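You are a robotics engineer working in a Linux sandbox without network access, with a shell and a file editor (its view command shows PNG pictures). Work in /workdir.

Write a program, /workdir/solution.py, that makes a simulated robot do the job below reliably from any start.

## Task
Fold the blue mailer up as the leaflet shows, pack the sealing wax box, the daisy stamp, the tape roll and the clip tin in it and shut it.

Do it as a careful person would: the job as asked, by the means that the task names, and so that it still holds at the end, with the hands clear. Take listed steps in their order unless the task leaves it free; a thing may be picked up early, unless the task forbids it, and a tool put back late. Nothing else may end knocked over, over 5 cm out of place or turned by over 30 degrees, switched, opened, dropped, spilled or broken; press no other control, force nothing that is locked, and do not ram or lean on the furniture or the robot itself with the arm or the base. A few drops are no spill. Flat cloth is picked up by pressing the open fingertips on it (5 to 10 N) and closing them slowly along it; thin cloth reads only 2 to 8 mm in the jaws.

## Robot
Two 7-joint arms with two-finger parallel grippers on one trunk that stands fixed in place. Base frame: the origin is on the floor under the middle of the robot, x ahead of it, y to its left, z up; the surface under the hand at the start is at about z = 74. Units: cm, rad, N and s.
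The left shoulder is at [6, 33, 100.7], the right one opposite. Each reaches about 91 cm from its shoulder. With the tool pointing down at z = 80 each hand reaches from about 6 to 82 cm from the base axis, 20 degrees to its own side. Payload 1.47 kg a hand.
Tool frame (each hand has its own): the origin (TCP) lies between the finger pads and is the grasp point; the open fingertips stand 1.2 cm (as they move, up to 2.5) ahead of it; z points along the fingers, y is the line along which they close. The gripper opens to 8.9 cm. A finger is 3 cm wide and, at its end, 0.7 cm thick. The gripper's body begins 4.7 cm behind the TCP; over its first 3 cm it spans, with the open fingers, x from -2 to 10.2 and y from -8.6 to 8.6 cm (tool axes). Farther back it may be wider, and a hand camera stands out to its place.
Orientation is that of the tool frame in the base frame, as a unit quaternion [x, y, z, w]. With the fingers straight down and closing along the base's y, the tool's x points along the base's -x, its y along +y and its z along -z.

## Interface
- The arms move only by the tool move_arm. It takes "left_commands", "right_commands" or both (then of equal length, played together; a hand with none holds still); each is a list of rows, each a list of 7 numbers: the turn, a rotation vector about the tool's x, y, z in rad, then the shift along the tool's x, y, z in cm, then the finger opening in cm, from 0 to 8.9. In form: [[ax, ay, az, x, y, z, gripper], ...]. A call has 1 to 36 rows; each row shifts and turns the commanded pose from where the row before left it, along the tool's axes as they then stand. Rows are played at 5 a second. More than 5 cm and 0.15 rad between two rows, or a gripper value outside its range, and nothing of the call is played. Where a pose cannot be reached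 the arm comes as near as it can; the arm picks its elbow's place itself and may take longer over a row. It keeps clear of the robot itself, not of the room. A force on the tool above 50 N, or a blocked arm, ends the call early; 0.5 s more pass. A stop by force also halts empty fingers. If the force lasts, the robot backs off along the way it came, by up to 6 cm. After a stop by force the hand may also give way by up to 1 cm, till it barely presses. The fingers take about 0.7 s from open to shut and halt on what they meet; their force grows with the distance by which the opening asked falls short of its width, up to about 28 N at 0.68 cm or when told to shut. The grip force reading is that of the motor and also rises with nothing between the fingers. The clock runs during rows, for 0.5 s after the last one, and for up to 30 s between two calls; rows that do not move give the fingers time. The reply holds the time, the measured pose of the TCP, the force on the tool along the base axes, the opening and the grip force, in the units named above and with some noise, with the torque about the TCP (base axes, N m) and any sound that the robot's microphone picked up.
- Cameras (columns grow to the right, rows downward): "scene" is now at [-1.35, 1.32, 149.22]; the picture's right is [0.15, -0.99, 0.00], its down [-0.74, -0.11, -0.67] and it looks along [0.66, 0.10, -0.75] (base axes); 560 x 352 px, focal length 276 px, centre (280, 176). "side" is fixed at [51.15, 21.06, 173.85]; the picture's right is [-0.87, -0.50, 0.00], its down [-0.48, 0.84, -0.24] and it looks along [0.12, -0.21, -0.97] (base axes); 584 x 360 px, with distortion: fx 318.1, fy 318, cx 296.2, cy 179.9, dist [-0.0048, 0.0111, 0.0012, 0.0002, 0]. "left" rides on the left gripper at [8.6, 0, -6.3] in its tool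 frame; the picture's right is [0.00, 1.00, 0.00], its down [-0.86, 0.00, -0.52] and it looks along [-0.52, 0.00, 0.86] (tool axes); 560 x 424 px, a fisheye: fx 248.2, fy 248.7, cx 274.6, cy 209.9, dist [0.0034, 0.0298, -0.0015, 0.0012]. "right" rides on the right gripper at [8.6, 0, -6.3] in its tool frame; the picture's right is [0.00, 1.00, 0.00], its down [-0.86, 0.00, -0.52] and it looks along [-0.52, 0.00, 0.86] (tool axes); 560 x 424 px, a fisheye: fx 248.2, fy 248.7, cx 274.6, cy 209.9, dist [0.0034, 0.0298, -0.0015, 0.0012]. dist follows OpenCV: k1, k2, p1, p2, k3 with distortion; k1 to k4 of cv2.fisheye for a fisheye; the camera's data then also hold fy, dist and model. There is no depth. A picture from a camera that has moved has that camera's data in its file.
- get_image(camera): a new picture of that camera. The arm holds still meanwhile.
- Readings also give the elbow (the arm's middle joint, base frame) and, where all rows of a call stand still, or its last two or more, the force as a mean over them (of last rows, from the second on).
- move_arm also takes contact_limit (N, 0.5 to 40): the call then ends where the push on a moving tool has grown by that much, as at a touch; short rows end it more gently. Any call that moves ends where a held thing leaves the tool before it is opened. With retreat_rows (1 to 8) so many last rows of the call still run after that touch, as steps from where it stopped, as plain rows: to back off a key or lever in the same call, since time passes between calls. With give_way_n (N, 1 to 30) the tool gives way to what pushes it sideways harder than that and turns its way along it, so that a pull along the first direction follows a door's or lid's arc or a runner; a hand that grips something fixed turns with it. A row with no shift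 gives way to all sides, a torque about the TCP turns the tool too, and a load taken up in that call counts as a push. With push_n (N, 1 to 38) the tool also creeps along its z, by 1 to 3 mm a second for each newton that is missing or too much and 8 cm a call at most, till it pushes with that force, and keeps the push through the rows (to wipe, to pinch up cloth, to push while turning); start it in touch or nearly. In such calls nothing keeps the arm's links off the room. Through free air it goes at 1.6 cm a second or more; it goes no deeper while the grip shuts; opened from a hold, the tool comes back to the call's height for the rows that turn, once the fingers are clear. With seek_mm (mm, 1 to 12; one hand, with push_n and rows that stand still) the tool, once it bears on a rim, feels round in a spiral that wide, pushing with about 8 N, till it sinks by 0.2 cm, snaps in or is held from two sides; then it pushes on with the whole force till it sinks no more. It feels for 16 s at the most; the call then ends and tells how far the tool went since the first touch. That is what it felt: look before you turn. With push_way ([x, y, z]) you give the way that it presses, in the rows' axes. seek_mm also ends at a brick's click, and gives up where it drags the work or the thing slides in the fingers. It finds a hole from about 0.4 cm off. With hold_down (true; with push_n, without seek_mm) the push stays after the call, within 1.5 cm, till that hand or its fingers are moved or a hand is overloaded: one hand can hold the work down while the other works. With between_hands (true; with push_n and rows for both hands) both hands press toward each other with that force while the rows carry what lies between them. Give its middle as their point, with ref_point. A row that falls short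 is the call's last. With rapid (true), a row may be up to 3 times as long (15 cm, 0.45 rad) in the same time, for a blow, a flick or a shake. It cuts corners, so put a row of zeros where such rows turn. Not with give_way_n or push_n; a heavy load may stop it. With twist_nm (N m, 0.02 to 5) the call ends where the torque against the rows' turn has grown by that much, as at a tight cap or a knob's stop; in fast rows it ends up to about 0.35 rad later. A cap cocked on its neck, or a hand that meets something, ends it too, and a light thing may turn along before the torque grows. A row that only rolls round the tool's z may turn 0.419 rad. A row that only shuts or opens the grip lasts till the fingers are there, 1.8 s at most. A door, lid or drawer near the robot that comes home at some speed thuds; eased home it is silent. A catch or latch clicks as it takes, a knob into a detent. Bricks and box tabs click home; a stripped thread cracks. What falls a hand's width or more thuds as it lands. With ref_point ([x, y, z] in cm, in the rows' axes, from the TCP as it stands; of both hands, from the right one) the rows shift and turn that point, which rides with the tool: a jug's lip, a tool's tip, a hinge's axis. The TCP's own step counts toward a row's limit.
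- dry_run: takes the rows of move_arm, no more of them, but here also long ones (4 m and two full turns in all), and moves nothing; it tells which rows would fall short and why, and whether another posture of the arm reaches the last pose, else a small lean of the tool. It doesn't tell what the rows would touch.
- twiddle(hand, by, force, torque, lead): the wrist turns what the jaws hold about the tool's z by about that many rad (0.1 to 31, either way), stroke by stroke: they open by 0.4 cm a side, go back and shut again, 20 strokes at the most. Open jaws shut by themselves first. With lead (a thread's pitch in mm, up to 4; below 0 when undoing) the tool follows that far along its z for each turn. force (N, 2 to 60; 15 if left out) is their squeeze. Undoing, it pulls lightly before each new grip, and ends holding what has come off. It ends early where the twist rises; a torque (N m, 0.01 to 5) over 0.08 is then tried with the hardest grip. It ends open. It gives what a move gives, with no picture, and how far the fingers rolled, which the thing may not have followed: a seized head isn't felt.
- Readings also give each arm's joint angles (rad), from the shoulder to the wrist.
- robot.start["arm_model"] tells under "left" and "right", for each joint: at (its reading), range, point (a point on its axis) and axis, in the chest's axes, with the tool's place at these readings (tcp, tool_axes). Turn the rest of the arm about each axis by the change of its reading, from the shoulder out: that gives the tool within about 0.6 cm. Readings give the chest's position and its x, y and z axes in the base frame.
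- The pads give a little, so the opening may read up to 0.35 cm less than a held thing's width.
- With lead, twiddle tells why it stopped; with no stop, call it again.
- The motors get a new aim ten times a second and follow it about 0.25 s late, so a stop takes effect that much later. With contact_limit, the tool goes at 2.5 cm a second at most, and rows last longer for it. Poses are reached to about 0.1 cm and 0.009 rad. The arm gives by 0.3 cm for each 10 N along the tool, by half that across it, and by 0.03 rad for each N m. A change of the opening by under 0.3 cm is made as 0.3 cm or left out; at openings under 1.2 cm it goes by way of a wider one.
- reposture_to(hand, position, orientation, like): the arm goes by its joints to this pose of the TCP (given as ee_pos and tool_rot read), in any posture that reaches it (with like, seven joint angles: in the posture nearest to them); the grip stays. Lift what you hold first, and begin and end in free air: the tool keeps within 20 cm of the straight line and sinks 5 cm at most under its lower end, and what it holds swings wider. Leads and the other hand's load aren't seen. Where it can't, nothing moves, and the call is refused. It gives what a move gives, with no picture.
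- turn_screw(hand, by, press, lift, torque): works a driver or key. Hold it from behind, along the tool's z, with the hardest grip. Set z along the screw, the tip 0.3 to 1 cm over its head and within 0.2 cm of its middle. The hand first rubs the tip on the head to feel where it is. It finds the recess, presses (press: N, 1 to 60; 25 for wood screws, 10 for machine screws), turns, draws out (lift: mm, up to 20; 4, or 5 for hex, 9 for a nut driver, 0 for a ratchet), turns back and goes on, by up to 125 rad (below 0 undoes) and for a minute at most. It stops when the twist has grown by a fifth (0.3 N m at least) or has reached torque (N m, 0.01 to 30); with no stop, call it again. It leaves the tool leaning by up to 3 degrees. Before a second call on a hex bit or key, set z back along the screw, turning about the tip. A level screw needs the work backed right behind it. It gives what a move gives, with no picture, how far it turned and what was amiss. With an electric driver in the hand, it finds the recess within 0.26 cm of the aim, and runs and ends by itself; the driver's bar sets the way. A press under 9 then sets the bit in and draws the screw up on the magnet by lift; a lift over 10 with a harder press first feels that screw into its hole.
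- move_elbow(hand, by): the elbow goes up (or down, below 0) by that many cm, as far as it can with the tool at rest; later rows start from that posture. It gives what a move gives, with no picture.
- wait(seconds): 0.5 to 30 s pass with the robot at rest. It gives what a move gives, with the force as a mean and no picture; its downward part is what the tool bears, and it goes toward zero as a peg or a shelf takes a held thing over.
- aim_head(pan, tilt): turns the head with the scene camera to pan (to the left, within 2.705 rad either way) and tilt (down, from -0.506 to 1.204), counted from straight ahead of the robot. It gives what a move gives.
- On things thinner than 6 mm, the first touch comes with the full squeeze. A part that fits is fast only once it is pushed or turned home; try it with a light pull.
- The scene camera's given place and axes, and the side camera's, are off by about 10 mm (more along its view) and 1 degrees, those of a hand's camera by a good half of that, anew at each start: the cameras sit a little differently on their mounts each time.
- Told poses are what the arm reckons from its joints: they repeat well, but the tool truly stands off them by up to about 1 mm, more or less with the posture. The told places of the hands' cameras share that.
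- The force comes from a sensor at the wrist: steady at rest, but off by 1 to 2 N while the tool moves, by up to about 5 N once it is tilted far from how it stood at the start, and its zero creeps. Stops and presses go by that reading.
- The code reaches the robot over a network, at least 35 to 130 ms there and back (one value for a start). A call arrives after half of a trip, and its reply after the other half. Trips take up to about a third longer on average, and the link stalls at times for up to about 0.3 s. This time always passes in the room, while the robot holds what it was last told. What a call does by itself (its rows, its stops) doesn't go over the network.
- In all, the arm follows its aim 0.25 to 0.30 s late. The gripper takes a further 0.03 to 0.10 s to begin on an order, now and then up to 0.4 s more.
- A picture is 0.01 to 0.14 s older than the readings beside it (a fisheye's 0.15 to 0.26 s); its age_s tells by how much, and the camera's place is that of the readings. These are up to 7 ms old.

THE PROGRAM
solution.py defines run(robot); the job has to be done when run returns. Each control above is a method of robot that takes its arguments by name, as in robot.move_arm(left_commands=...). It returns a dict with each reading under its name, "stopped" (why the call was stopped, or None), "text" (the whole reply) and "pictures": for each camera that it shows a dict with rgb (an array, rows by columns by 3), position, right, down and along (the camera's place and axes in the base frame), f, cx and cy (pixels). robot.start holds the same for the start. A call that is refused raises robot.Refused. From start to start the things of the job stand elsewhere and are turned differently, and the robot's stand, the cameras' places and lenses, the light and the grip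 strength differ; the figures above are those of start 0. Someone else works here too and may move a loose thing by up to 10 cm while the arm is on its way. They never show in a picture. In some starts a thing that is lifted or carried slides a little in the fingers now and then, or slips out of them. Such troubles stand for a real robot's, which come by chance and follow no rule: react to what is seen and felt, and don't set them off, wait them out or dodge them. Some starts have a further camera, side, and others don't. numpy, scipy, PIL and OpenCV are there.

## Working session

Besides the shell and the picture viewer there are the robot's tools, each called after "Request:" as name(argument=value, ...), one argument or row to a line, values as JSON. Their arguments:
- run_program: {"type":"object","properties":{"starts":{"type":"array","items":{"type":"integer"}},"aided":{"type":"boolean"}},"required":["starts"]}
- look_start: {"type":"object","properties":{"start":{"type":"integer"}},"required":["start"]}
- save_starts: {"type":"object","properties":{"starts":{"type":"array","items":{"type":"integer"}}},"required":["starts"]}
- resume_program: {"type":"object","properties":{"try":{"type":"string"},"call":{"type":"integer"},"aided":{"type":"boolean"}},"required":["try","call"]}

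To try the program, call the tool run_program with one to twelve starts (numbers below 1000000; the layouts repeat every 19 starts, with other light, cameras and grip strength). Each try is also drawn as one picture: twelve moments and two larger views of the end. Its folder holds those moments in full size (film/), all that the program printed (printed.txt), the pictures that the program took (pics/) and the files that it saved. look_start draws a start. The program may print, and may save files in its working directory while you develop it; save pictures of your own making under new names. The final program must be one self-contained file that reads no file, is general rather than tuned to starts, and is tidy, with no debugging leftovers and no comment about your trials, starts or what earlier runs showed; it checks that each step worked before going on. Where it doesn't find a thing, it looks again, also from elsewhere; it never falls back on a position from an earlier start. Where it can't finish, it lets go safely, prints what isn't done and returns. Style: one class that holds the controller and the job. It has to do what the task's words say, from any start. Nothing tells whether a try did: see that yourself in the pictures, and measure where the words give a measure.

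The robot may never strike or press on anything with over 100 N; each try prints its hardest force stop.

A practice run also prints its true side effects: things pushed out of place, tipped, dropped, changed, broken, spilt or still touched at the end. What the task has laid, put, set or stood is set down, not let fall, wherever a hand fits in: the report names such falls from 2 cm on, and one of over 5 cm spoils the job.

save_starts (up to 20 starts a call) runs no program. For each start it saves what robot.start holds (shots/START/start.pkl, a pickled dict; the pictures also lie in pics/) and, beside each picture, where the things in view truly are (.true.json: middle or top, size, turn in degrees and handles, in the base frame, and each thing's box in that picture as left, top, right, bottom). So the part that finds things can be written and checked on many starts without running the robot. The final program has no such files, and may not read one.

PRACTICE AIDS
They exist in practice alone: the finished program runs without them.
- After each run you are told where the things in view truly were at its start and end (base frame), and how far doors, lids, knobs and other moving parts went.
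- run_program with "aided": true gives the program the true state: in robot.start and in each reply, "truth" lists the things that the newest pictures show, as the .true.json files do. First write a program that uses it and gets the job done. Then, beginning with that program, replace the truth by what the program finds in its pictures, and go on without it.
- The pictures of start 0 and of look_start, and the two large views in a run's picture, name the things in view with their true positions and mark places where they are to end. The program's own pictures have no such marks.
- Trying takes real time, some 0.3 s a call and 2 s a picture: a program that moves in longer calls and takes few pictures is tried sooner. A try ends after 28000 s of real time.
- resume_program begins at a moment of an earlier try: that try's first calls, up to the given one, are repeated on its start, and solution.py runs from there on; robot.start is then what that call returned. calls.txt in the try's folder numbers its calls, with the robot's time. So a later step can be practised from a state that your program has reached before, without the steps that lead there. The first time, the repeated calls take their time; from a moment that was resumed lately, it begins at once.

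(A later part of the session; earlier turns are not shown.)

View /workdir/tmp/a.png

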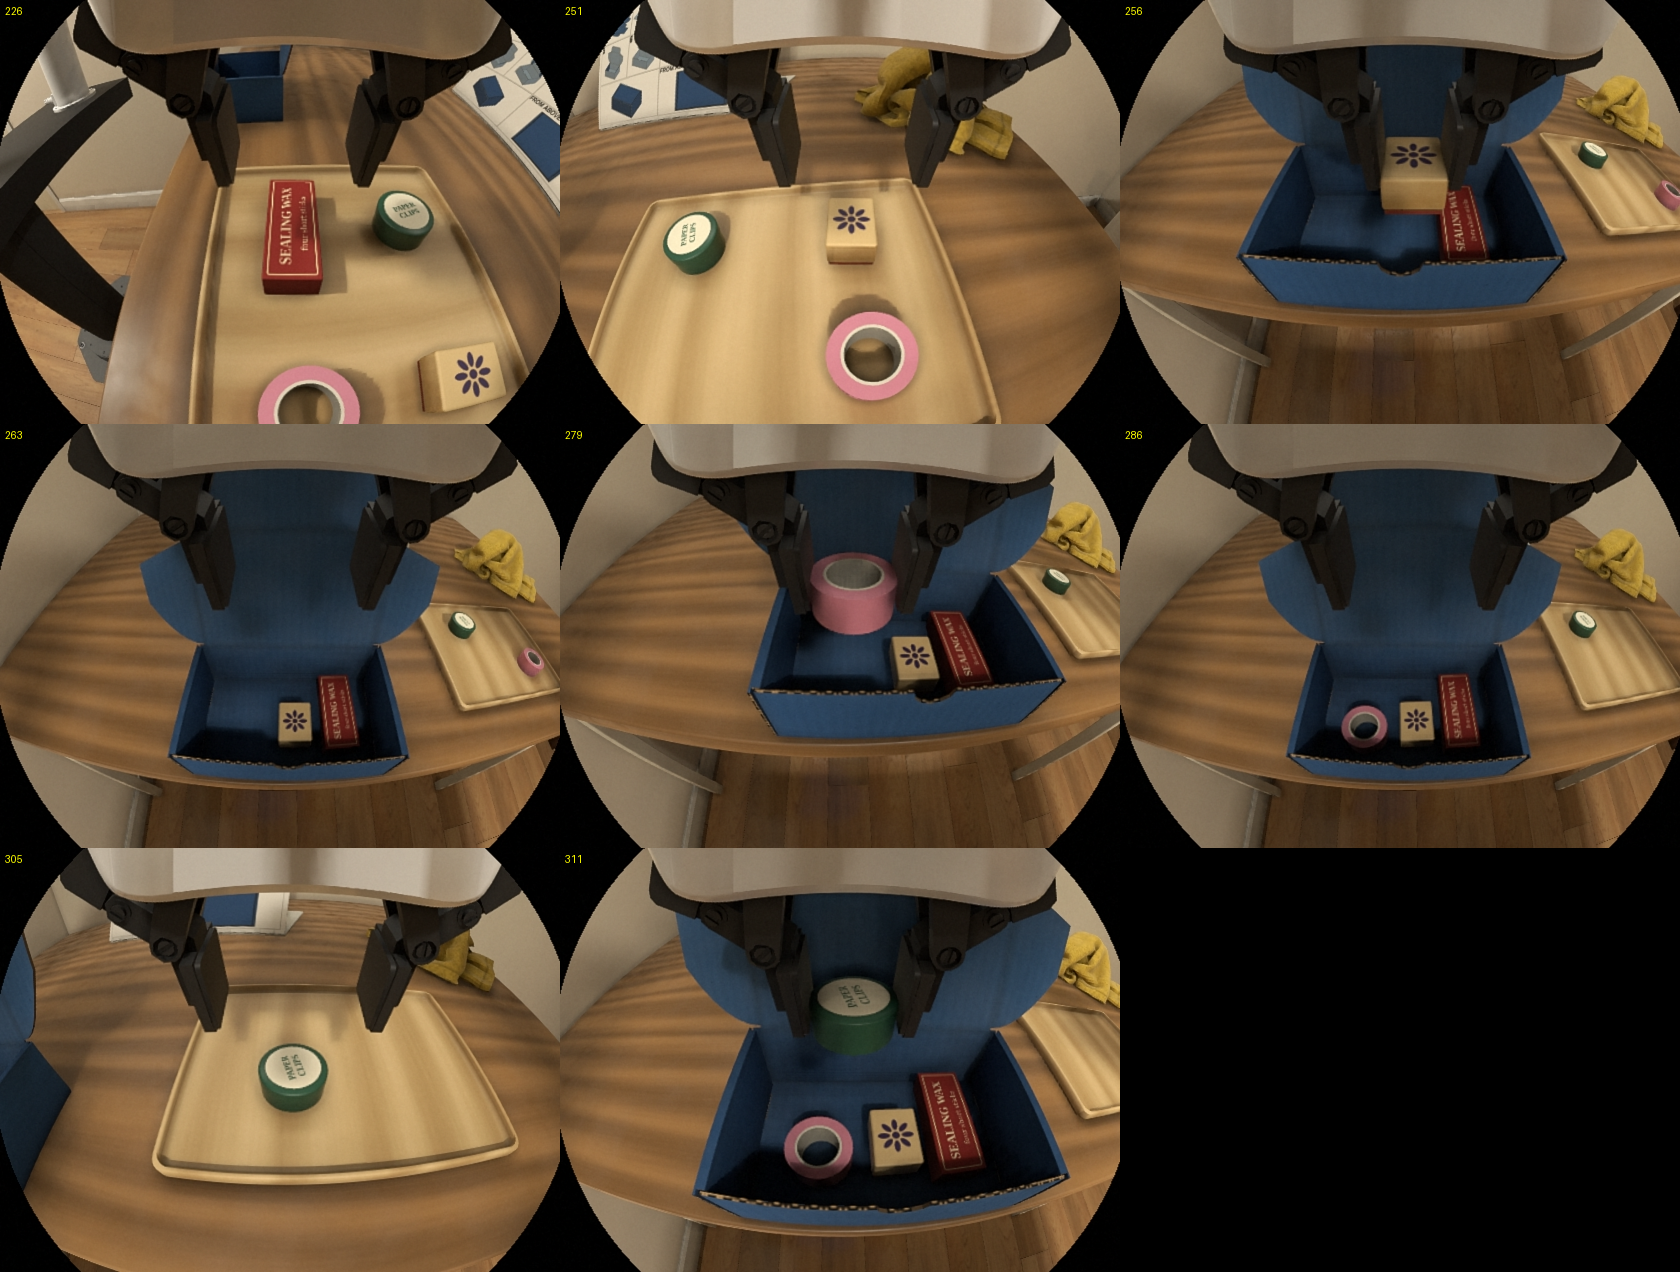

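```bash
cd /workdir; cat b_motion.py
```

```text
class MailerJob:
    def __init__(self, robot):
        self.robot = robot
        self.reading = robot.start
        self.arms = robot.start['arm_model']
        self.chest = np.array(robot.start['chest position'])
        self.pose = {hand: self.measured_pose(hand, 0) for hand in (LEFT, RIGHT)}
        self.gap = {hand: min(8.9, robot.start[hand + '_finger_gap']) for hand in (LEFT, RIGHT)}
        self.random = np.random.default_rng(0)
        self.table = 74.0
        self.left_bound = 55.0
        self.edge = self.tray = self.lane = None
        self.angles, self.locked = {}, set()
        self.camera_error = {camera: np.zeros(6) for camera in ('scene', LEFT, RIGHT)}
        self.clicks = 0
        self.resting, self.working = set(), RIGHT
        self.set_frame((60, 20), 0)

    # ---- Moving the arms

    def call(self, name, **arguments):
        reply = getattr(self.robot, name)(**arguments)
        if 'left_ee_pos' in reply:
            self.reading = reply
            self.clicks += 'click' in reply['text']
        return reply

    def measured_pose(self, hand, near):
        axes = Rotation.from_quat(self.reading[hand + '_tool_rot']).as_matrix()
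        return np.array(self.reading[hand + '_ee_pos'], float), attitude_of(axes, near)

    @staticmethod
    def subdivide(paths, step, swing):
        """Cuts paths that are played together into rows of at most `step` cm and `swing` rad."""
        rows = [[path[0]] for path in paths]
        for i in range(1, max(map(len, paths))):
            legs = [(row[-1], path[min(i, len(path) - 1)]) for row, path in zip(rows, paths)]
            size = max(max(np.linalg.norm(b[0] - a[0]) / step, np.radians(np.linalg.norm(b[1] - a[1])) / swing)
                       for a, b in legs)
            count = max(1, int(np.ceil(size - 1e-6)))
            for row, (a, b) in zip(rows, legs):
                row += [(a[0] + (b[0] - a[0]) * t, a[1] + (b[1] - a[1]) * t, b[2]) for t in np.arange(1, count + 1) / count]
        return rows

    @staticmethod
    def rows(points):
        """The move_arm rows that lead through these waypoints."""
        rows = []
        for (p, a, _), (q, b, gap) in zip(points, points[1:]):
            back = tool_axes(a).T
            rows.append([float(x) for x in (*Rotation.from_matrix(back @ tool_axes(b)).as_rotvec(), *back @ (q - p), gap)])
        return rows

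    def move_both(self, paths, step=4.0, swing=0.14, wary=False, **options):
        """Takes each hand in `paths` through its waypoints; returns the last reply.

        After a stop by force the rest is tried once more, `wary` and slowly."""
        self.resting -= set(paths)
        dense = dict(zip(paths, self.subdivide([[self.here(hand), *path] for hand, path in paths.items()], step, swing)))
        reply = self.call('move_arm', **{hand + '_commands': self.rows(points[:37]) for hand, points in dense.items()}, **options)
        short, stop = 'short' in reply['text'], reply['stopped']
        jolted = bool(stop) and 'left the tool' not in stop
        row = re.search(r'stopped in row (\d+)', reply['text'])
        done = int(row[1]) if row else 36
        remaining = {hand: [self.here(hand)] for hand in self.pose if stop}
        for hand, points in dense.items():
            place, attitude, self.gap[hand] = points[:done + 1][-1]
            self.pose[hand], remaining[hand] = (place, attitude), points[max(0, done + (not stop) - 3 * jolted):]
        for hand, (place, attitude) in self.pose.items():
            got = self.measured_pose(hand, attitude[2])
            miss = np.linalg.norm(got[0] - place)
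            astray = miss > 0.45 or np.linalg.norm(got[1] - attitude) > 2.5
            if stop or (hand in paths and (short or (astray and np.linalg.norm(reply[hand + '_wrist_force']) < 3))):
                self.pose[hand] = got
                if short and not stop and miss > 2:
                    raise Unfinished(f'the {hand} arm fell short')
        if jolted and 'contact_limit' in options:
            return reply
        if jolted and wary:
            raise Unfinished('an arm was stopped twice')
        if jolted:
            return self.move_both(remaining, min(step, 0.3), 0.04, True, **options)
        return self.move_both(remaining, step, swing, wary, **options) if all(remaining.values()) else reply

    def move(self, hand, path, **options):
        self.working = hand
        return self.move_both({hand: path}, **options)

    def here(self, hand, shift=(0, 0, 0), gap=None):
        place, attitude = self.pose[hand]
        return place + shift, attitude, self.gap[hand] if gap is None else gap

    def chain(self, hand, joints):
        """TCP, tool axes, joint points and joint axes for each row of joint angles."""
        arm = self.arms[hand]
        axes, shift = np.tile(np.eye(3), (len(joints), 1, 1)), np.tile(self.chest, (len(joints), 1))
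        points, shafts = [], []
        for i in range(7):
            points.append(axes @ arm['point'][i] + shift)
            shafts.append(axes @ unit(arm['axis'][i]))
            own = Rotation.from_rotvec(shafts[i] * (joints[:, i:i + 1] - arm['at'][i])).as_matrix()
            axes, shift = own @ axes, np.einsum('nij,nj->ni', own, shift - points[i]) + points[i]
        return axes @ arm['tcp'] + shift, axes @ np.transpose(arm['tool_axes']), np.stack(points, 1), np.stack(shafts, 1)

    def follow(self, hand, joints, waypoint, rounds):
        """Brings each row of joint angles to a waypoint by least joint motion, as the arm does."""
        low, high = np.transpose(self.arms[hand]['range'])
        goal = tool_axes(waypoint[1])
        for _ in range(rounds):
            tcp, axes, points, shafts = self.chain(hand, joints)
            miss = np.c_[(waypoint[0] - tcp) / 30, Rotation.from_matrix(goal @ axes.transpose(0, 2, 1)).as_rotvec()]
            slope = np.concatenate([np.cross(shafts, tcp[:, None] - points) / 30, shafts], 2)
            room = np.minimum(joints - low, high - joints)
            eased = slope * np.clip(room / 0.4, 0.05, 1)[..., None]
            change = (eased @ np.linalg.solve(slope.transpose(0, 2, 1) @ eased + 2e-3 * np.eye(6), miss[..., None]))[..., 0]
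            joints = np.clip(joints + change / np.maximum(1, np.abs(change).max(1, keepdims=True) / 0.3), low, high)
        ease = np.linalg.svd(slope, compute_uv=False)[:, -1]
        return joints, 30 * np.linalg.norm(miss, axis=1), room.min(1), ease, points

    def clearance(self, tcp, axes, gap):
        """How far the gripper stays from the mailer at each of these poses."""
        spheres = np.r_[GRIPPER, [(0, s * (gap / 2 + 3), -4, 1.8) for s in HAND]]
        balls = tcp[..., None, :] + spheres[:, :3] @ np.swapaxes(axes, -1, -2)
        return (cKDTree(self.card_points()).query(balls)[0] - spheres[:, 3]).min(-1)

    def swing_cost(self, hand, start, end):
        """How near a joint-space move comes to the mailer and the table, and how far it bows out."""
        t = np.linspace(0, 1, 12)[:, None, None]
        tcp, axes, _, _ = self.chain(hand, (start + (end - start) * t).reshape(-1, 7))
        tcp, axes = tcp.reshape(12, -1, 3), axes.reshape(12, -1, 3, 3)
        lowest = (tcp[..., 2:] + axes[..., 2, :] @ GRIPPER[:, :3].T - GRIPPER[:, 3]).min(-1)
        clear = np.minimum(self.clearance(tcp, axes, self.gap[hand]), lowest - self.table - 2)
        bow = np.linalg.norm(tcp - tcp[0] - (tcp[-1] - tcp[0]) * t, axis=2)
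        cost = 0.6 * np.maximum(0, 3 - clear) + 2 * np.maximum(0, 1 - clear) + 0.3 * np.maximum(0, bow - 14) + 0.02 * bow
        return cost.max(0) + 0.1 * np.linalg.norm(end - start, axis=1)

    def postures(self, hand, path):
        """Joint angles for the first waypoint, best first for playing the whole path and leaving again, and their cost."""
        seeds = EASY[hand] + self.random.normal(size=(200, 7)) * (0.7, 0.5, 0.7, 0.3, 0.9, 0.3, 0.9)
        seeds[::3, 5] -= 2.1
        first = joints = self.follow(hand, seeds, path[0], 40)[0]
        side, cost = SIDE[hand], np.zeros((7, len(seeds)))
        other = self.chain(HAND[-side], np.array([self.reading[HAND[-side] + '_joint angles']]))[2][0]
        upper, fore = cKDTree(np.linspace(other[1], other[3], 8)), cKDTree(np.r_[np.linspace(other[3], other[4], 8), other[6:]])
        for waypoint in self.subdivide([path], 2.5, 0.09)[0]:
            joints, miss, room, ease, points = self.follow(hand, joints, waypoint, 3)
            elbow = points[:, 3]
            own = np.r_[np.linspace(elbow, points[:, 4], 4), [points[:, 6]]]
            cost = np.maximum(cost, [3 * (miss - 0.1), 3 * (0.5 - room), 12 * (0.17 - ease),
                                     0.3 * (points[..., 1].max(1) + 7 - self.left_bound),
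                                     0.1 * (14 - side * elbow[:, 1]), 0.1 * (self.table + 24 - elbow[:, 2]),
                                     0.6 * np.maximum(21.5 - upper.query(own)[0], 17 - fore.query(own)[0]).max(0)])
        now, rests = (np.tile(q, (len(seeds), 1)) for q in (self.reading[hand + '_joint angles'], self.rest_pose(hand)[1]))
        cost = np.r_[cost, [self.swing_cost(hand, now, first), self.swing_cost(hand, joints, rests)]]
        order = np.argsort(cost.sum(0))
        self.plan_note = cost[:, order[0]] #dev
        return first[order][:40:5], cost.sum(0).min()

    def reposture(self, hand, waypoint, postures):
        place, attitude = waypoint[:2]
        self.resting.discard(hand)
        for joints in postures:
            try:
                self.call('reposture_to', hand=hand, position=[float(x) for x in place], like=[float(x) for x in joints],
                          orientation=[float(x) for x in Rotation.from_matrix(tool_axes(attitude)).as_quat()])
            except self.robot.Refused:
                continue
            self.pose[hand] = self.measured_pose(hand, attitude[2])
            return
        raise Unfinished(f'the {hand} arm found no way to its next place')

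    def ready(self, hand, path):
        """Takes the hand to the start of a path, in a posture from which the arm can play all of it."""
        self.reposture(hand, path[0], self.postures(hand, path)[0])

    def rest_pose(self, hand):
        """The waypoint and joint angles at which a hand waits beside the mailer, with its camera on it."""
        y = min(self.origin[1] + 20 * SIDE[hand], 22 + 22 * SIDE[hand])
        waypoint = np.array([52, y, self.table + 33]), np.array([0, 0, 45 * SIDE[hand]]), self.gap[hand]
        return waypoint, self.follow(hand, np.array([EASY[hand]]), waypoint, 30)[0][0]

    def rest(self, *hands):
        for hand in hands:
            waypoint, joints = self.rest_pose(hand)
            self.reposture(hand, waypoint, [joints] * 4)
            self.resting.add(hand)

    # ---- The mailer's frame

    def set_frame(self, middle, heading):
        self.origin = np.array([middle[0], middle[1], self.table])
        self.heading = heading
        self.frame = turn('z', heading)

    def card_points(self):
        """Points about 1 cm apart on all panels, in the base frame."""
        points = []
        for name, frame in fold(self.angles).items():
            outline = np.array(PANELS[name][3])
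            u, v = np.meshgrid(*(np.linspace(a, b, int(b - a) + 2) for a, b in zip(outline.min(0), outline.max(0))))
            points.append(np.c_[u.ravel(), v.ravel()] @ frame[:3, :2].T + frame[:3, 3])
        return np.concatenate(points) @ self.frame.T + self.origin

    def at(self, place, attitude, gap=0.0, spot=(0, 0, 0)):
        """The waypoint that puts a spot of the fingertips (tool axes, from their middle) at a place on the mailer."""
        attitude = self.frame @ attitude + (0, 0, self.heading)
        tip = np.add(spot, (0, 0, fingertip(gap)))
        return self.origin + self.frame @ place - tool_axes(attitude) @ tip, attitude, gap

    def touch(self, place, attitude, way=DOWN):
        """The waypoint that puts the corner of the shut fingertips that is foremost along `way` at a place."""
        x, y, _ = tool_axes(attitude).T @ unit(way)
        return self.at(place, attitude, 0.0, (1.5 * np.tanh(8 * x), 0.45 * np.tanh(4 * y), 0))
```

```bash
cd /workdir; cat d_steps.py
```

```text
    # ---- Folding

    def feel_table(self):
        """Finds the table's height by touching the blank, and its front edge by running a finger against it."""
        above = self.at((0, 0, 7), lean(0, 0, 0))
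        self.move(LEFT, [above])
        if not self.move(LEFT, [self.here(LEFT, (0, 0, -12))], step=0.34, contact_limit=4)['stopped']:
            raise Unfinished('the table was not felt')
        self.table = self.reading['left_ee_pos'][2] - fingertip(0) - 0.18
        self.set_frame(self.origin, self.heading)
        self.move(LEFT, [above])
        self.rest(LEFT)
        start = np.array([self.origin[0] - 20, self.origin[1] - 28, self.table - 1.5 + fingertip(0)])
        path = [(start + shift, lean(0, 0, 90), 0) for shift in ((0, 0, 15), (0, 0, 0), (17, 0, 0))]
        self.ready(RIGHT, path + path[:1])
        self.move(RIGHT, path[1:2], step=2.5)
        if not self.move(RIGHT, path[2:], step=0.5, contact_limit=4)['stopped']:
            raise Unfinished("the table's edge was not felt")
        self.edge = self.reading['right_ee_pos'][0] + 1.1
        self.move(RIGHT, [self.here(RIGHT, (-2, 0, 0)), self.here(RIGHT, (-2, 0, 18))])

    def drag(self, fingers, x, y, heading):
        """Plans the paths on which pressed fingers take the mailer to a new place; they slip, so they go further."""
        start = np.array([*self.origin[:2], self.heading])
        way = ((x, y, heading) - start) * 1.22
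        count, stages = int(max(np.linalg.norm(way[:2]) / 0.8, abs(way[2]) / 3)) + 3, []
        for t in np.arange(count + 1) / count:
            self.set_frame((start + way * t)[:2], start[2] + way[2] * t)
            stages.append(fingers())
        return {hand: [stage[hand] for stage in stages] for hand in (LEFT, RIGHT)}

    def slide(self, x, y, heading):
        """Drags the blank over the table with a fingertip on each of its side wings."""
        def fingers(z=-0.3):
            leans = {1: lean(-60, 12, -90), -1: lean(70, 35, 90)}
            return {HAND[s]: self.touch((0, 14 * s, z), self.frame.T @ a - (0, 0, self.heading)) for s, a in leans.items()}

        paths = self.drag(fingers, x, y, heading)
        above = {hand: [raised(path[0], 14), raised(path[0], 1.1)] for hand, path in paths.items()}
        onward = {hand: path + [raised(path[-1], 1.8), raised(path[-1], 12)] for hand, path in paths.items()}
        for hand in paths:
            self.ready(hand, above[hand] + onward[hand])
        self.move_both(above)
        self.move_both({hand: path[:1] for hand, path in paths.items()}, step=0.4)
        self.move_both(onward)
        self.rest(LEFT, RIGHT)

    def frontal(self, tilt):
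        """An attitude `tilt` toward the lid that keeps the right wrist away from the left shoulder."""
        azimuth = np.interp(self.origin[1], (20, 31), (22, 38))
        return lean(azimuth, np.degrees(np.arctan2(sin(tilt), cos(tilt) * cos(azimuth))))

    def crease_back(self):
        """Pins the back wall down and tips the floor up against it, which leaves the back crease half set."""
        def pin(u, z):
            return self.touch((u, 3, z), lean(180, 20, 0))

        def hook(u, z, v=-6):
            return self.touch((u, v, z), self.frontal(32), AHEAD)

        def lift(a):
            return self.touch((5.6 - 15 * cos(a), -6, 15 * sin(a)), self.frontal(np.interp(a, (0, 90), (32, 52))), (1, 0, 0.3))

        unpin = [pin(9.7, 2), pin(9.7, 10), pin(4.2, 18)]
        arc = [lift(a) for a in (*np.linspace(-5, 95, 15), *[95] * 8, *np.linspace(95, 20, 8))] + [hook(-16, 3), hook(-16, 14, -13.5)]
        self.ready(LEFT, [pin(9.2, 9), *unpin])
        self.ready(RIGHT, [hook(-15, 8), hook(-14, -1.8), *arc])
        self.move_both({LEFT: [pin(9.2, 0.8)], RIGHT: [hook(-14, -1.8)]})
        self.move_both({LEFT: [pin(9.2, -0.5)] * 2, RIGHT: [hook(-9.8, -1.8)] * 2}, step=1.5)
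        self.move(RIGHT, arc)
        self.move(LEFT, unpin)
        self.rest(LEFT, RIGHT)

    def behind(self, angle, radius=None, v=None):
        """The right fingertips against the outside of the back wall or lid, which stand at `angle`."""
        if radius is None:
            knots = (28, 45, 62, 77, 88, 98, 115, 135, 165)
            radius = np.interp(angle, knots, (12, 11.5, 10.5, 8.7, 7, 5.5, 5.1, 5, 5))
            v = np.interp(angle, knots, (-10.4, -10.4, -10.2, -9.2, -7.6, -6.6, -5.8, -5.5, -5.8))
        azimuth = np.interp(angle, (45, 85), (85, 105)) - self.heading
        attitude = lean(azimuth, np.interp(angle, (28, 45, 90, 135, 160), (66, 70, 70, 50, 28)), azimuth - 90)
        return self.touch((5.6 + radius * cos(angle), v, radius * sin(angle)), attitude, (-sin(angle), 0, cos(angle)))

    def fold_back(self, raised=38):
        """Presses the raised floor down, which lifts the lid, then pushes the back wall over from behind."""
        def pin(a, off):
            place = (5.6 - 7.1 * cos(a) + off * sin(a), -5, 7.1 * sin(a) + off * cos(a))
            return self.touch(place, lean(0, 52 - a, -90), (-sin(a), 0, -cos(a)))

        down = [pin(a, 0.3) for a in np.linspace(raised, 3, 9)] + [pin(0, 0), shifted(pin(0, -0.4), (-0.3, 0, 0))]
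        beside, away = self.behind(28, 12, -19), self.behind(50, 8, -20)
        over = [self.behind(a) for a in np.linspace(28, 169, 29)]
        back = [self.behind(a, 5, v) for a, v in zip(np.linspace(155, 70, 8), np.linspace(-5.6, -7, 8))] + [away]
        self.ready(LEFT, [pin(raised, 12), pin(raised, 2), *down, pin(0, 12)])
        self.ready(RIGHT, [shifted(beside, (-8, -6, 16)), beside, *over, *back, shifted(away, (-8, -6, 14))])
        self.move_both({LEFT: [pin(raised, 2)], RIGHT: [shifted(beside, (0, 0, 6))]})
        self.move(LEFT, down)
        self.move(RIGHT, [beside, over[0]], step=2.5)
        self.move(RIGHT, over[1:])
        self.call('wait', seconds=5)
        self.move(RIGHT, back)
        self.move_both({LEFT: [pin(0, 1.5), pin(0, 12)], RIGHT: [shifted(away, (0, 0, 2)), shifted(away, (-8, -6, 14))]})
        self.angles.update({'back': 89, 'lid': -10, 'left back ear': -27, 'right back ear': -27})
        self.rest(LEFT, RIGHT)

    def pin(self, u, z, tilt=0):
        """The left fingertips over the floor, pointing `tilt` toward the back wall."""
        return self.touch((u, 4.5 + 0.3 * max(u, 0), z), lean(-90, 20, 90) + (tilt, 0, 0))

    def pin_floor(self, u=0, tilt=0):
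        """The left hand, which is on or just above the floor, takes a fresh stand and presses it on to the table."""
        lift = self.here(LEFT, (0, 0, max(0, self.pin(u, 0.7)[0][2] - self.pose[LEFT][0][2])))
        self.move(LEFT, [lift, self.pin(u, 0.8, tilt), self.pin(u, 0.1, tilt)] + [self.pin(u - 0.5, -0.8, tilt)] * 2, step=0.6)

    def drag_to_edge(self):
        """Drags the box by the pinning finger and one on the right side wall, so that this overhangs the table more."""
        def fingers():
            return {LEFT: self.pin(0, -0.4), RIGHT: self.touch((2, -13.5, -0.6), lean(30, 25, 20))}

        origin, heading = self.origin, self.heading
        paths = self.drag(fingers, self.edge + 2.9, origin[1], min(heading, -6.5))
        self.set_frame(origin, heading)
        above, leave = ([raised(paths[RIGHT][i], z) for z in heights] for i, heights in ((0, (14, 1.4)), (-1, (2, 14))))
        self.ready(RIGHT, above + paths[RIGHT] + leave)
        self.move(RIGHT, above)
        self.move_both(paths, step=0.4)
        self.move_both({LEFT: [raised(paths[LEFT][-1], 1.4)], RIGHT: leave})
        self.rest(RIGHT)
        self.locate()
        self.pin_floor()
        self.locate()

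    def before(self, angle):
        """The right fingertips against the outside of the front wall, which stands at `angle`."""
        attitude = self.frontal(np.interp(angle, (120, 160), (33, 19)))
        return self.touch((-5.6 - 4.4 * cos(angle), -4.5, 4.4 * sin(angle)), attitude, AHEAD)

    def fold_front(self):
        """Hooks the front wall where it overhangs the table and folds it over."""
        def free(u, v, z):
            return self.touch((u, v, z), self.frontal(33), AHEAD)

        under = [free(-15, -7.5, 8), free(-14, -6, -1.8), free(-9.9, -6, -1.8)]
        over = [self.before(a) for a in (*np.linspace(-20, 125, 16), *np.linspace(130, 168, 10))]
        back = [self.before(a) for a in np.linspace(150, 70, 7)] + [free(-11, -5.5, 5), free(-11, -9.5, 12)]
        self.ready(RIGHT, under + over + back)
        self.move(RIGHT, under + over)
        self.call('wait', seconds=5)
        self.move(RIGHT, back)
        self.angles.update({'front': 87, 'left front ear': -35, 'right front ear': -35})
        self.rest(RIGHT)

    def fold_ear(self, s, wall):
        """Folds the ear of the front or back wall on side s (1 left, -1 right) into the box."""
        hand, name, t = HAND[s], f'{HAND[s]} {wall} ear', 1 if wall == 'back' else -1

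        def push(angle, off=0, up=0, out=0):
            place, way = on_panel({wall: 86.5 + 2.5 * s, name: angle}, name, np.interp(angle, (90, 150), (7.8, 6.9)) * t, (12.24 + out) * s)
            attitude = lean(s * np.interp(angle, (0, 50), (-110, -85)), 49, 10 * s) if t > 0 else lean(-62 * s, 26, 0)
            return self.touch(place - off * way + (0, 0, up), attitude, way)

        near = [push(-38, 2, 10, 5), push(-38, 2, 4, 2)] if t > 0 else [push(-38, 2, 12)]
        over = [push(-38, 1.5)] + [push(a) for a in np.linspace(-35, 158, 17)]
        back = [push(a) for a in np.linspace(150, 70, 6)] + [push(65, 1, 3, 3), push(65, 1, 16, 3)]
        self.ready(hand, near + over + back)
        self.move(hand, near + over)
        self.call('wait', seconds=3)
        self.move(hand, back)
        self.angles[name] = 88
        self.rest(hand)

    def square_walls(self):
        """Nudges the back wall (by way of the lid) and the front wall upright, which lowers their ears."""
        def lid(u, z):
            return self.touch((u, -4.5, z), lean(75, 50, 0), (-1, 0, 0))

        free = self.touch((-11, -9.5, 12), self.frontal(33), AHEAD)
        for near, push in (([lid(16, 27), lid(16, 17.5)], [lid(11, 18.5), lid(5.4, 18.5)]),
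                           ([free, self.before(58), self.before(75)], [self.before(85), self.before(92)])):
            self.ready(RIGHT, near + push + near[::-1])
            self.move(RIGHT, near)
            self.move(RIGHT, push, step=np.linalg.norm(push[1][0] - push[0][0]) / 5)
            self.move(RIGHT, near[::-1])
            self.rest(RIGHT)
        self.angles['lid'] = 0

    def overhang(self, s):
        """How far the side wall s sticks out over the table's edge where it is hooked."""
        return self.edge - (self.origin + self.frame @ (-5.55, 13 * s, 0))[0]

    def jaw(self, s, u, out, z, gap, roll=0, tilt=25, finger=1):
        """The tip of the outer (1) or inner (-1) finger `out` cm outside the crease of the side wall s."""
        attitude = attitude_of(turn('y', -tilt) @ turn('x', -s * roll) @ FLIP)
        return self.at((u, s * (9.08 + out), z), attitude, gap, (0, -finger * s * gap / 2, 0))

    def palm(self, s, z, gap):
        """The fingers astride the side wall s, leaning so far that the palm reaches its top."""
        return self.jaw(s, 2.6, gap / 2 - 0.24, z, gap, tilt=45)

    def rolling(self, s):
        """The path on which the inner finger curls the inner wall over while the outer one backs the wall."""
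        return [self.jaw(s, -1.4, -1.6, 9, 4.5, 40, finger=-1), self.jaw(s, -0.2, 0.45, 5.3, 4.5, 40),
                self.jaw(s, -0.2, 0.45, 5, 4.5, 18), self.jaw(s, -0.2, 0.4, 4.2, 4), self.jaw(s, -0.2, 0.35, 3, 2.9),
                self.jaw(s, -0.2, 0.35, 2.2, 2.7)]

    def ready_for_side(self, s, start):
        self.ready(HAND[s], start + self.rolling(s) + [self.palm(s, 1.4, 0.6), *self.leave_side(s)])

    def raise_right_side(self):
        """Hooks the right side wall where it overhangs the table and stands it up."""
        def hook(a, u=-4.4, radius=4.0):
            attitude = attitude_of(turn('y', -35) @ turn('x', np.interp(a, (10, 75), (0, 48))) @ FLIP)
            return self.at((u, -9.08 - radius * cos(a) - 0.5 * sin(max(a, 0)), radius * sin(a)), attitude, 0, (1.5, 0, 0))

        under = [self.at((-7.5, -17, 9), lean(0, 35), 0, (1.5, 0, 0)), hook(10, -7.5, 6), hook(-28, -7, 4.6)]
        up = [hook(a, np.interp(a, (70, 86), (-4.4, -3.8))) for a in np.linspace(-20, 86, 14)]
        behind = [self.jaw(-1, -3, 0.6, 6, 0, 48, 32), self.jaw(-1, -1.8, 0.5, 9.3, 0, 44)]
        self.ready_for_side(-1, under + up + behind)
        self.move(RIGHT, under)
        if self.move(RIGHT, [hook(-28, -4.4, 4.6)], step=0.7, contact_limit=6)['stopped']:
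            raise Unfinished('the finger did not get under the side wall')
        self.move(RIGHT, up)
        self.move(RIGHT, behind, step=1.0)

    def raise_left_side(self):
        """The right hand tips the box by its wall; the left finger gets under the far wing and stands it up."""
        def finger(out, z):
            return self.jaw(1, -1.4, out, z, 0, 40)

        def tipped(angle):
            place, attitude, gap = hold
            edge, roll = self.origin + self.frame @ (0, -9.2, 0), self.frame @ turn('x', angle) @ self.frame.T
            return edge + roll @ (place - edge), attitude_of(roll @ tool_axes(attitude)), gap

        hold = self.here(RIGHT)
        up = [finger(r * cos(a), r * sin(a)) for a, r in zip(np.linspace(24, 91, 12), np.linspace(10.3, 9.3, 12))]
        self.ready_for_side(1, [finger(13.5, 9), finger(13.5, 1.4), finger(9.9, 1.4)] + up)
        self.move_both({LEFT: [finger(13.5, 1.4)], RIGHT: [tipped(10)]}, step=2, swing=0.04)
        self.move(LEFT, [finger(9.9, 1.4)], step=1.0)
        self.move_both({LEFT: [finger(9.7, 3.2), up[0]], RIGHT: [tipped(9), tipped(0)]}, step=1.0, swing=0.04)
        self.move(LEFT, up)

    def roll_over(self, s):
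        """Rolls the inner wall over the ears and presses its tabs into their slots until they click.

        The finger that pins the floor lets up before each press, so that the wall can settle flat between the jaws."""
        hand, clicks = HAND[s], self.clicks
        self.move(hand, self.rolling(s), step=0.8)
        self.move(hand, [self.jaw(s, -0.2, 0.3, z, gap) for z, gap in ((2.45, 2.2), (2.7, 1.75), (3, 1.3), (3, 1.3))])
        for depth in (1.4, 1.1, 0.9):
            self.move(hand, [self.palm(s, 2.9, 1.3)] * 2 + [self.palm(s, 2.9, 0.6)] * 4, step=1.0)
            if hand == RIGHT:
                self.pin_floor()
            self.move(hand, [self.palm(s, depth, 0.6)] * 3, step=0.3)
            self.move(hand, [self.palm(s, depth, 1.3)] * 4 + [self.palm(s, 2.9, 1.3)])
            if self.clicks > clicks:
                held = [f'{hand} {name}' for name in ('wall', 'wall top', 'inner wall', 'front ear', 'back ear')] + ['front', 'back']
                self.angles.update(dict.fromkeys(held, 90))
                self.locked.update(held)
                return
        raise Unfinished(f'the {hand} wall did not click home')

    def grip_side(self, s):
        """Shuts the fingers, which stand astride the finished side wall s."""
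        self.move(HAND[s], [self.jaw(s, -0.2, 0.5, 2.6, 1.5)] * 2 + [self.jaw(s, -0.2, -0.24, 2.6, 0)] * 4, step=1.5)

    def leave_side(self, s):
        return [self.jaw(s, -0.2, 1, 2.8, 2.5)] * 3 + [self.jaw(s, -0.2, 1, 9, 2.5), self.jaw(s, -0.5, 2, 15, 2.5)]

    def carry(self, s, x, y, heading):
        """Slides the box by its gripped side wall."""
        place, attitude, gap = self.here(HAND[s])
        swing, arm = turn('z', heading - self.heading), place - self.origin
        attitude = swing @ attitude + (0, 0, heading - self.heading)
        self.set_frame((x, y), heading)
        self.move(HAND[s], [(self.origin + swing @ arm, attitude, gap)], step=1.0, swing=0.05)

    def release_side(self, s):
        self.move(HAND[s], self.leave_side(s))
        self.rest(HAND[s])

    def on_lid(self, s, lid, gap, off=0):
        """The fingers of the hand on side s astride the lid's top, `off` cm short of their hold."""
        frame = fold({'back': 89, 'lid': lid})['lid']
        attitude = attitude_of(turn('y', min(1 - lid, 10 - off)) @ tool_axes(lean(-90 * s, 35, 90 * s)), 90 * s)
        return self.at((frame @ (21.25 + off, (3.8 + 0.3 * off) * s, 0, 1))[:3], attitude, gap)

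    def hold_lid(self, s, then=()):
        lid = self.angles['lid']
        self.ready(HAND[s], [self.on_lid(s, lid, 0, 11), self.on_lid(s, lid, 0), *then, self.on_lid(s, lid, 0, 10)])
        self.move(HAND[s], [self.on_lid(s, lid, 6, 10)] * 3 + [self.on_lid(s, lid, 6)] + [self.on_lid(s, lid, 0)] * 5)

    def release_lid(self, s):
        self.move(HAND[s], [self.on_lid(s, self.angles['lid'], 4, off) for off in (0, 0, 0, 10)])

    def fold_lid_wing(self, s):
        """Folds the lid's wing on side s while the other hand holds the lid by its top."""
        hand, name = HAND[s], HAND[s] + ' lid wing'

        def push(angle, off=0, up=0, out=0):
            place, way = on_panel({'back': 89, 'lid': self.angles['lid'], name: angle}, name, 17.6, (11.74 + out) * s)
            attitude = lean(s * np.interp(angle, (0, 50, 150), (-105, -88, -70)), 42, 10 * s)
            return self.touch(place - off * way + (0, 0, up), attitude, way)

        near = [push(0, 2.5, 10, 3), push(0, 1.5)]
        over = [push(a) for a in np.linspace(0, 162, 15)]
        back = [push(a) for a in np.linspace(150, 70, 6)] + [push(65, 2, 3, 3), push(65, 2, 12, 3)]
        self.hold_lid(-s)
        self.ready(hand, near + over + back)
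        self.move(hand, near + over)
        self.call('wait', seconds=5)
        self.move(hand, back)
        self.release_lid(-s)
        self.angles[name] = 88
        self.rest(LEFT, RIGHT)

    def lower_lid(self):
        """Takes the lid by its top, slides the box away from the table's edge and creases the lid half down."""
        swing = [self.on_lid(1, a, 0) for a in (*np.linspace(self.angles['lid'], 75, 12), *np.linspace(70, 42, 4))]
        shift = self.frame @ (np.clip(self.edge + 9.5 - self.origin[0], 0, 7), 0, 0)
        swing = [shifted(waypoint, shift) for waypoint in swing]
        self.hold_lid(1, swing)
        self.move(LEFT, swing[:12], step=1.5)
        self.call('wait', seconds=4)
        self.move(LEFT, swing[12:], step=1.5)
        self.set_frame(self.origin + shift, self.heading)
        self.angles['lid'] = 42
        self.release_lid(1)
        self.rest(LEFT)
```

```bash
cd /workdir; cat f_shut.py g_job.py z_main.py; cat ed.py
```

```text
    # ---- Shutting

    def on_tuck(self, lid, tuck, tilt, edge=False, off=0):
        """The right fingertips against the tuck flap's outside or end-on against its edge, at these angles of lid and flap."""
        place, _ = on_panel({'back': 90, 'lid': lid, 'tuck': tuck}, 'tuck', 27.4 if edge else 25.7, 0)
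        attitude = lean(10, tilt, 190) + (0, 6, 0)
        spot = 0 if edge else -1.5 if lid + tuck - 90 > tilt - 8 else 1.5
        return self.at(place - off * tool_axes(attitude)[:, 2], attitude, 0, (spot, 0, 0))

    def ridge(self, u, up=0):
        """The left fingertips across the edge between the lid and the back wall, `u` cm behind it."""
        return self.at((5.69 + u, 0.7 * up, 5.78 + up), lean(-102, 35, 58), 0, (0, -0.45, 0))

    def back_up(self):
        """The left hand backs the box, so that it neither slides nor tips when it is pushed from the front."""
        self.ready(LEFT, [self.ridge(2, 14), self.ridge(2), self.ridge(0), self.ridge(2, 14)])
        self.move(LEFT, [self.ridge(2, 1), self.ridge(1.2)])
        self.move(LEFT, [self.ridge(-0.3)], step=0.4)

    def let_be(self):
        self.move(LEFT, [self.ridge(2, 1), self.ridge(2, 14)], step=2)
        self.rest(LEFT, RIGHT)

    def bend_tuck(self):
        """Brings the lid down and bends the tuck flap over the front wall, which starts its crease."""
        start = self.angles['lid'] - 6
        down = [self.on_tuck(start, 0, 18, off=7)] + [self.on_tuck(lid, 0, 18) for lid in np.linspace(start, 87, 7)]
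        bend = [self.on_tuck(88, 15, 20), self.on_tuck(88, 31, 45), self.on_tuck(87, 50, 55)]
        back = [self.on_tuck(88, 20, 45, off=1), self.on_tuck(70, 20, 55, True, 2), self.on_tuck(50, 20, 45, True, 6)]
        self.ready(RIGHT, down + bend + back)
        self.move(RIGHT, down, step=1.5)
        self.angles['lid'] = 88
        self.back_up()
        self.move(RIGHT, bend, step=0.6)
        self.move(RIGHT, back, step=1.2)
        self.angles.update(lid=56, tuck=22)
        self.let_be()

    def tuck_in(self):
        """Curls the tuck flap under by its edge, guides it in behind the front wall and presses the lid home."""
        def top(z):
            return self.touch((-3.6, 0, z), lean(35, 15, 190))

        lid, tuck = self.angles['lid'], self.angles['tuck']
        near = [self.on_tuck(lid, tuck, 55, True, off) for off in (6, 1)]
        curl = [self.on_tuck(np.interp(a, (tuck, 75), (lid, 48)), a, 55, True) for a in np.linspace(tuck, 103, 6)]
        swing = [self.on_tuck(*angles) for angles in ((48, 113, 45), (54, 113, 30), (60, 112, 15), (68, 111, 8))]
        press = [self.on_tuck(68, 88, 8), self.on_tuck(68, 80, 8, off=8), top(14), top(10)]
        self.back_up()
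        self.ready(RIGHT, near + curl + swing + press + [top(5), top(20)])
        self.move(RIGHT, near, step=2)
        self.move(RIGHT, curl, step=0.6)
        self.move(RIGHT, swing, step=0.6)
        self.move(RIGHT, press, step=1.2)
        self.move(RIGHT, [top(5)], step=0.3, contact_limit=7)
        self.move(RIGHT, [top(8), top(20)], step=1.5)
        self.angles.update(lid=90, tuck=88)
        self.let_be()

    # ---- The job

    def prepare(self):
        """Finds the blank, the table and the gifts, and settles on which line (y) the mailer is to be folded."""
        self.move_both({hand: [self.here(hand, gap=0)] for hand in (LEFT, RIGHT)})
        self.find_blank()
        self.rest(LEFT, RIGHT)
        self.fit(self.look(LEFT, RIGHT), reaches=(4, 3, 2, 1))
        self.feel_table()
        self.calibrate()
        self.tray = self.origin[1] - 37
        self.tray = np.mean([top[1] for top, _ in self.seek_gifts(*GIFTS)])
        self.lane = max(12, self.tray + 37.5)
        self.left_bound = max(self.lane + 45, 55)
        self.rest(RIGHT)
        self.locate()

    def bring_to_edge(self):
        """Slides the blank until its front wall and the corner of its right wall overhang the table."""
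        for slack in (1, 1, 1, 1.5, 2):
            if all(abs(np.array([self.edge + 3.3, self.lane, -7]) - (*self.origin[:2], self.heading)) < slack * np.array([0.5, 1, 3])):
                return
            self.slide(self.edge + 3.3, self.lane, -8)
            self.locate()
        raise Unfinished("the blank could not be slid to the table's edge")

    def fold_until(self, crease, least, step, *arguments):
        """Repeats a step until its crease is seen to stand at `least` degrees or more."""
        for _ in range(3):
            step(*arguments)
            self.locate(crease)
            if self.angles[crease] >= least:
                return
        raise Unfinished(f'the {crease} crease stays at {self.angles[crease]:.0f} degrees')

    def make_back(self):
        def once():
            if self.angles.get('back', 0) < 24:
                self.bring_to_edge()
                self.crease_back()
            self.fold_back()

        self.fold_until('back', 75, once)

    def make_front(self):
        """Stands the front wall up; the left hand then stays on the floor until the right side is locked."""
        above = [self.pin(-2.4, 16), self.pin(1.6, 7, 6), self.pin(2.8, 0.8, 10)]
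        self.ready(LEFT, above + above[::-1])
        self.move(LEFT, above)
        self.pin_floor(2.8, 10)
        self.move(LEFT, [self.pin(2.3, -0.8, 3)], swing=0.05)
        self.fold_until('front', 76, self.fold_front)
        self.pin_floor()
        self.locate()

    def fold_ears(self, s):
        for wall in ('back', 'front'):
            self.fold_until(f'{HAND[s]} {wall} ear', 55, self.fold_ear, s, wall)

    def ensure_overhang(self, least):
        """Sees to it that the right side is turned toward its arm and its wall overhangs the table by `least` cm."""
        for heading in (-3.5, -3, 0, 5):
            if self.overhang(-1) > least and self.heading < heading:
                return
            self.drag_to_edge()
        raise Unfinished("the right wall could not be brought over the table's edge")

    def make_right_ears(self):
        self.ensure_overhang(1.5)
        self.fold_ears(-1)
        self.ensure_overhang(2.4)

    def make_square(self):
        for _ in range(2):
            self.square_walls()
            self.locate()
            if min(self.angles['front'], self.angles['back']) > 82:
                break
        self.ensure_overhang(2.0)

    def make_right_side(self):
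        """Locks the right side; the right hand then keeps hold of it until the left side is locked."""
        self.raise_right_side()
        self.roll_over(-1)
        self.grip_side(-1)
        self.move(LEFT, [self.here(LEFT, shift) for shift in ((0, 0, 2.5), (-1, 0, 9), (-4, 0, 19))])
        self.rest(LEFT)
        self.locate('lid')

    def make_left_ears(self):
        self.carry(-1, max(52, self.edge + 0.7), self.lane - 11, 0)
        self.locate()
        self.fold_ears(1)

    def make_left_side(self):
        self.carry(-1, max(56, self.edge + 5.5), self.lane - 11, 0)
        self.locate()
        self.raise_left_side()
        self.roll_over(1)
        self.release_side(1)
        self.locate()
        self.carry(-1, max(54.3, self.edge + 4), np.clip(15, self.lane - 10, self.lane - 5), 0)
        self.release_side(-1)
        self.locate()

    def pack_gifts(self):
        for name in GIFTS:
            self.pack(name)
        self.rest(RIGHT)
        self.locate()

    def fold_lid_wings(self):
        for s in HAND:
            self.fold_until(HAND[s] + ' lid wing', 65, self.fold_lid_wing, s)

    def make_lid(self):
        self.fold_until('lid', 25, self.lower_lid)

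    def make_tuck(self):
        self.fold_until('tuck', 8, self.bend_tuck)

    def shut(self):
        self.fold_until('lid', 84, self.tuck_in)

    def steps(self):
        return [('finding the things', self.prepare), ('the back wall', self.make_back), ('the front wall', self.make_front),
                ('the right ears', self.make_right_ears), ('squaring the walls', self.make_square),
                ('the right side', self.make_right_side), ('the left ears', self.make_left_ears),
                ('the left side', self.make_left_side), ('packing', self.pack_gifts), ("the lid's wings", self.fold_lid_wings),
                ('creasing the lid', self.make_lid), ('the tuck flap', self.make_tuck), ('shutting the lid', self.shut)]

    def let_go(self):
        """Sets down what a hand holds, opens the fingers a little and draws the hands back, the working one first."""
        for hand in sorted({LEFT, RIGHT} - self.resting, key=lambda hand: hand != self.working):
            with suppress(Unfinished, self.robot.Refused):
                gap = self.reading[hand + '_finger_gap']
                if self.gap[hand] == 0 and gap > 2:
                    self.move(hand, [self.here(hand, (0, 0, -15))], step=0.4, contact_limit=3)
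                self.move(hand, [self.here(hand, gap=min(8.9, gap + 1.5))] * 3)
                back = -7 * tool_axes(self.pose[hand][1])[:, 2]
                self.move(hand, [self.here(hand, back), self.here(hand, back + (0, 0, 12))], step=0.6, contact_limit=8)

    def run(self):
        steps = self.steps()
        for number, (_, step) in enumerate(steps):
            try:
                step()
            except (Unfinished, self.robot.Refused) as problem:
                self.let_go()
                print(f'Stopped: {problem}. Not done: {", ".join(name for name, _ in steps[number:])}.')
                return
        print('The mailer is folded, packed and shut.')


def run(robot):
    MailerJob(robot).run()
import os; os.chdir('/workdir')
def sub(f,a,b,n=1):
    s=open(f).read(); assert s.count(a)==n,(f,a,s.count(a)); open(f,'w').write(s.replace(a,b))
def cut(f,a,b,new):
    s=open(f).read(); i=s.index(a); j=s.index(b,i+1) if b else len(s); open(f,'w').write(s[:i]+new+s[j:])
```

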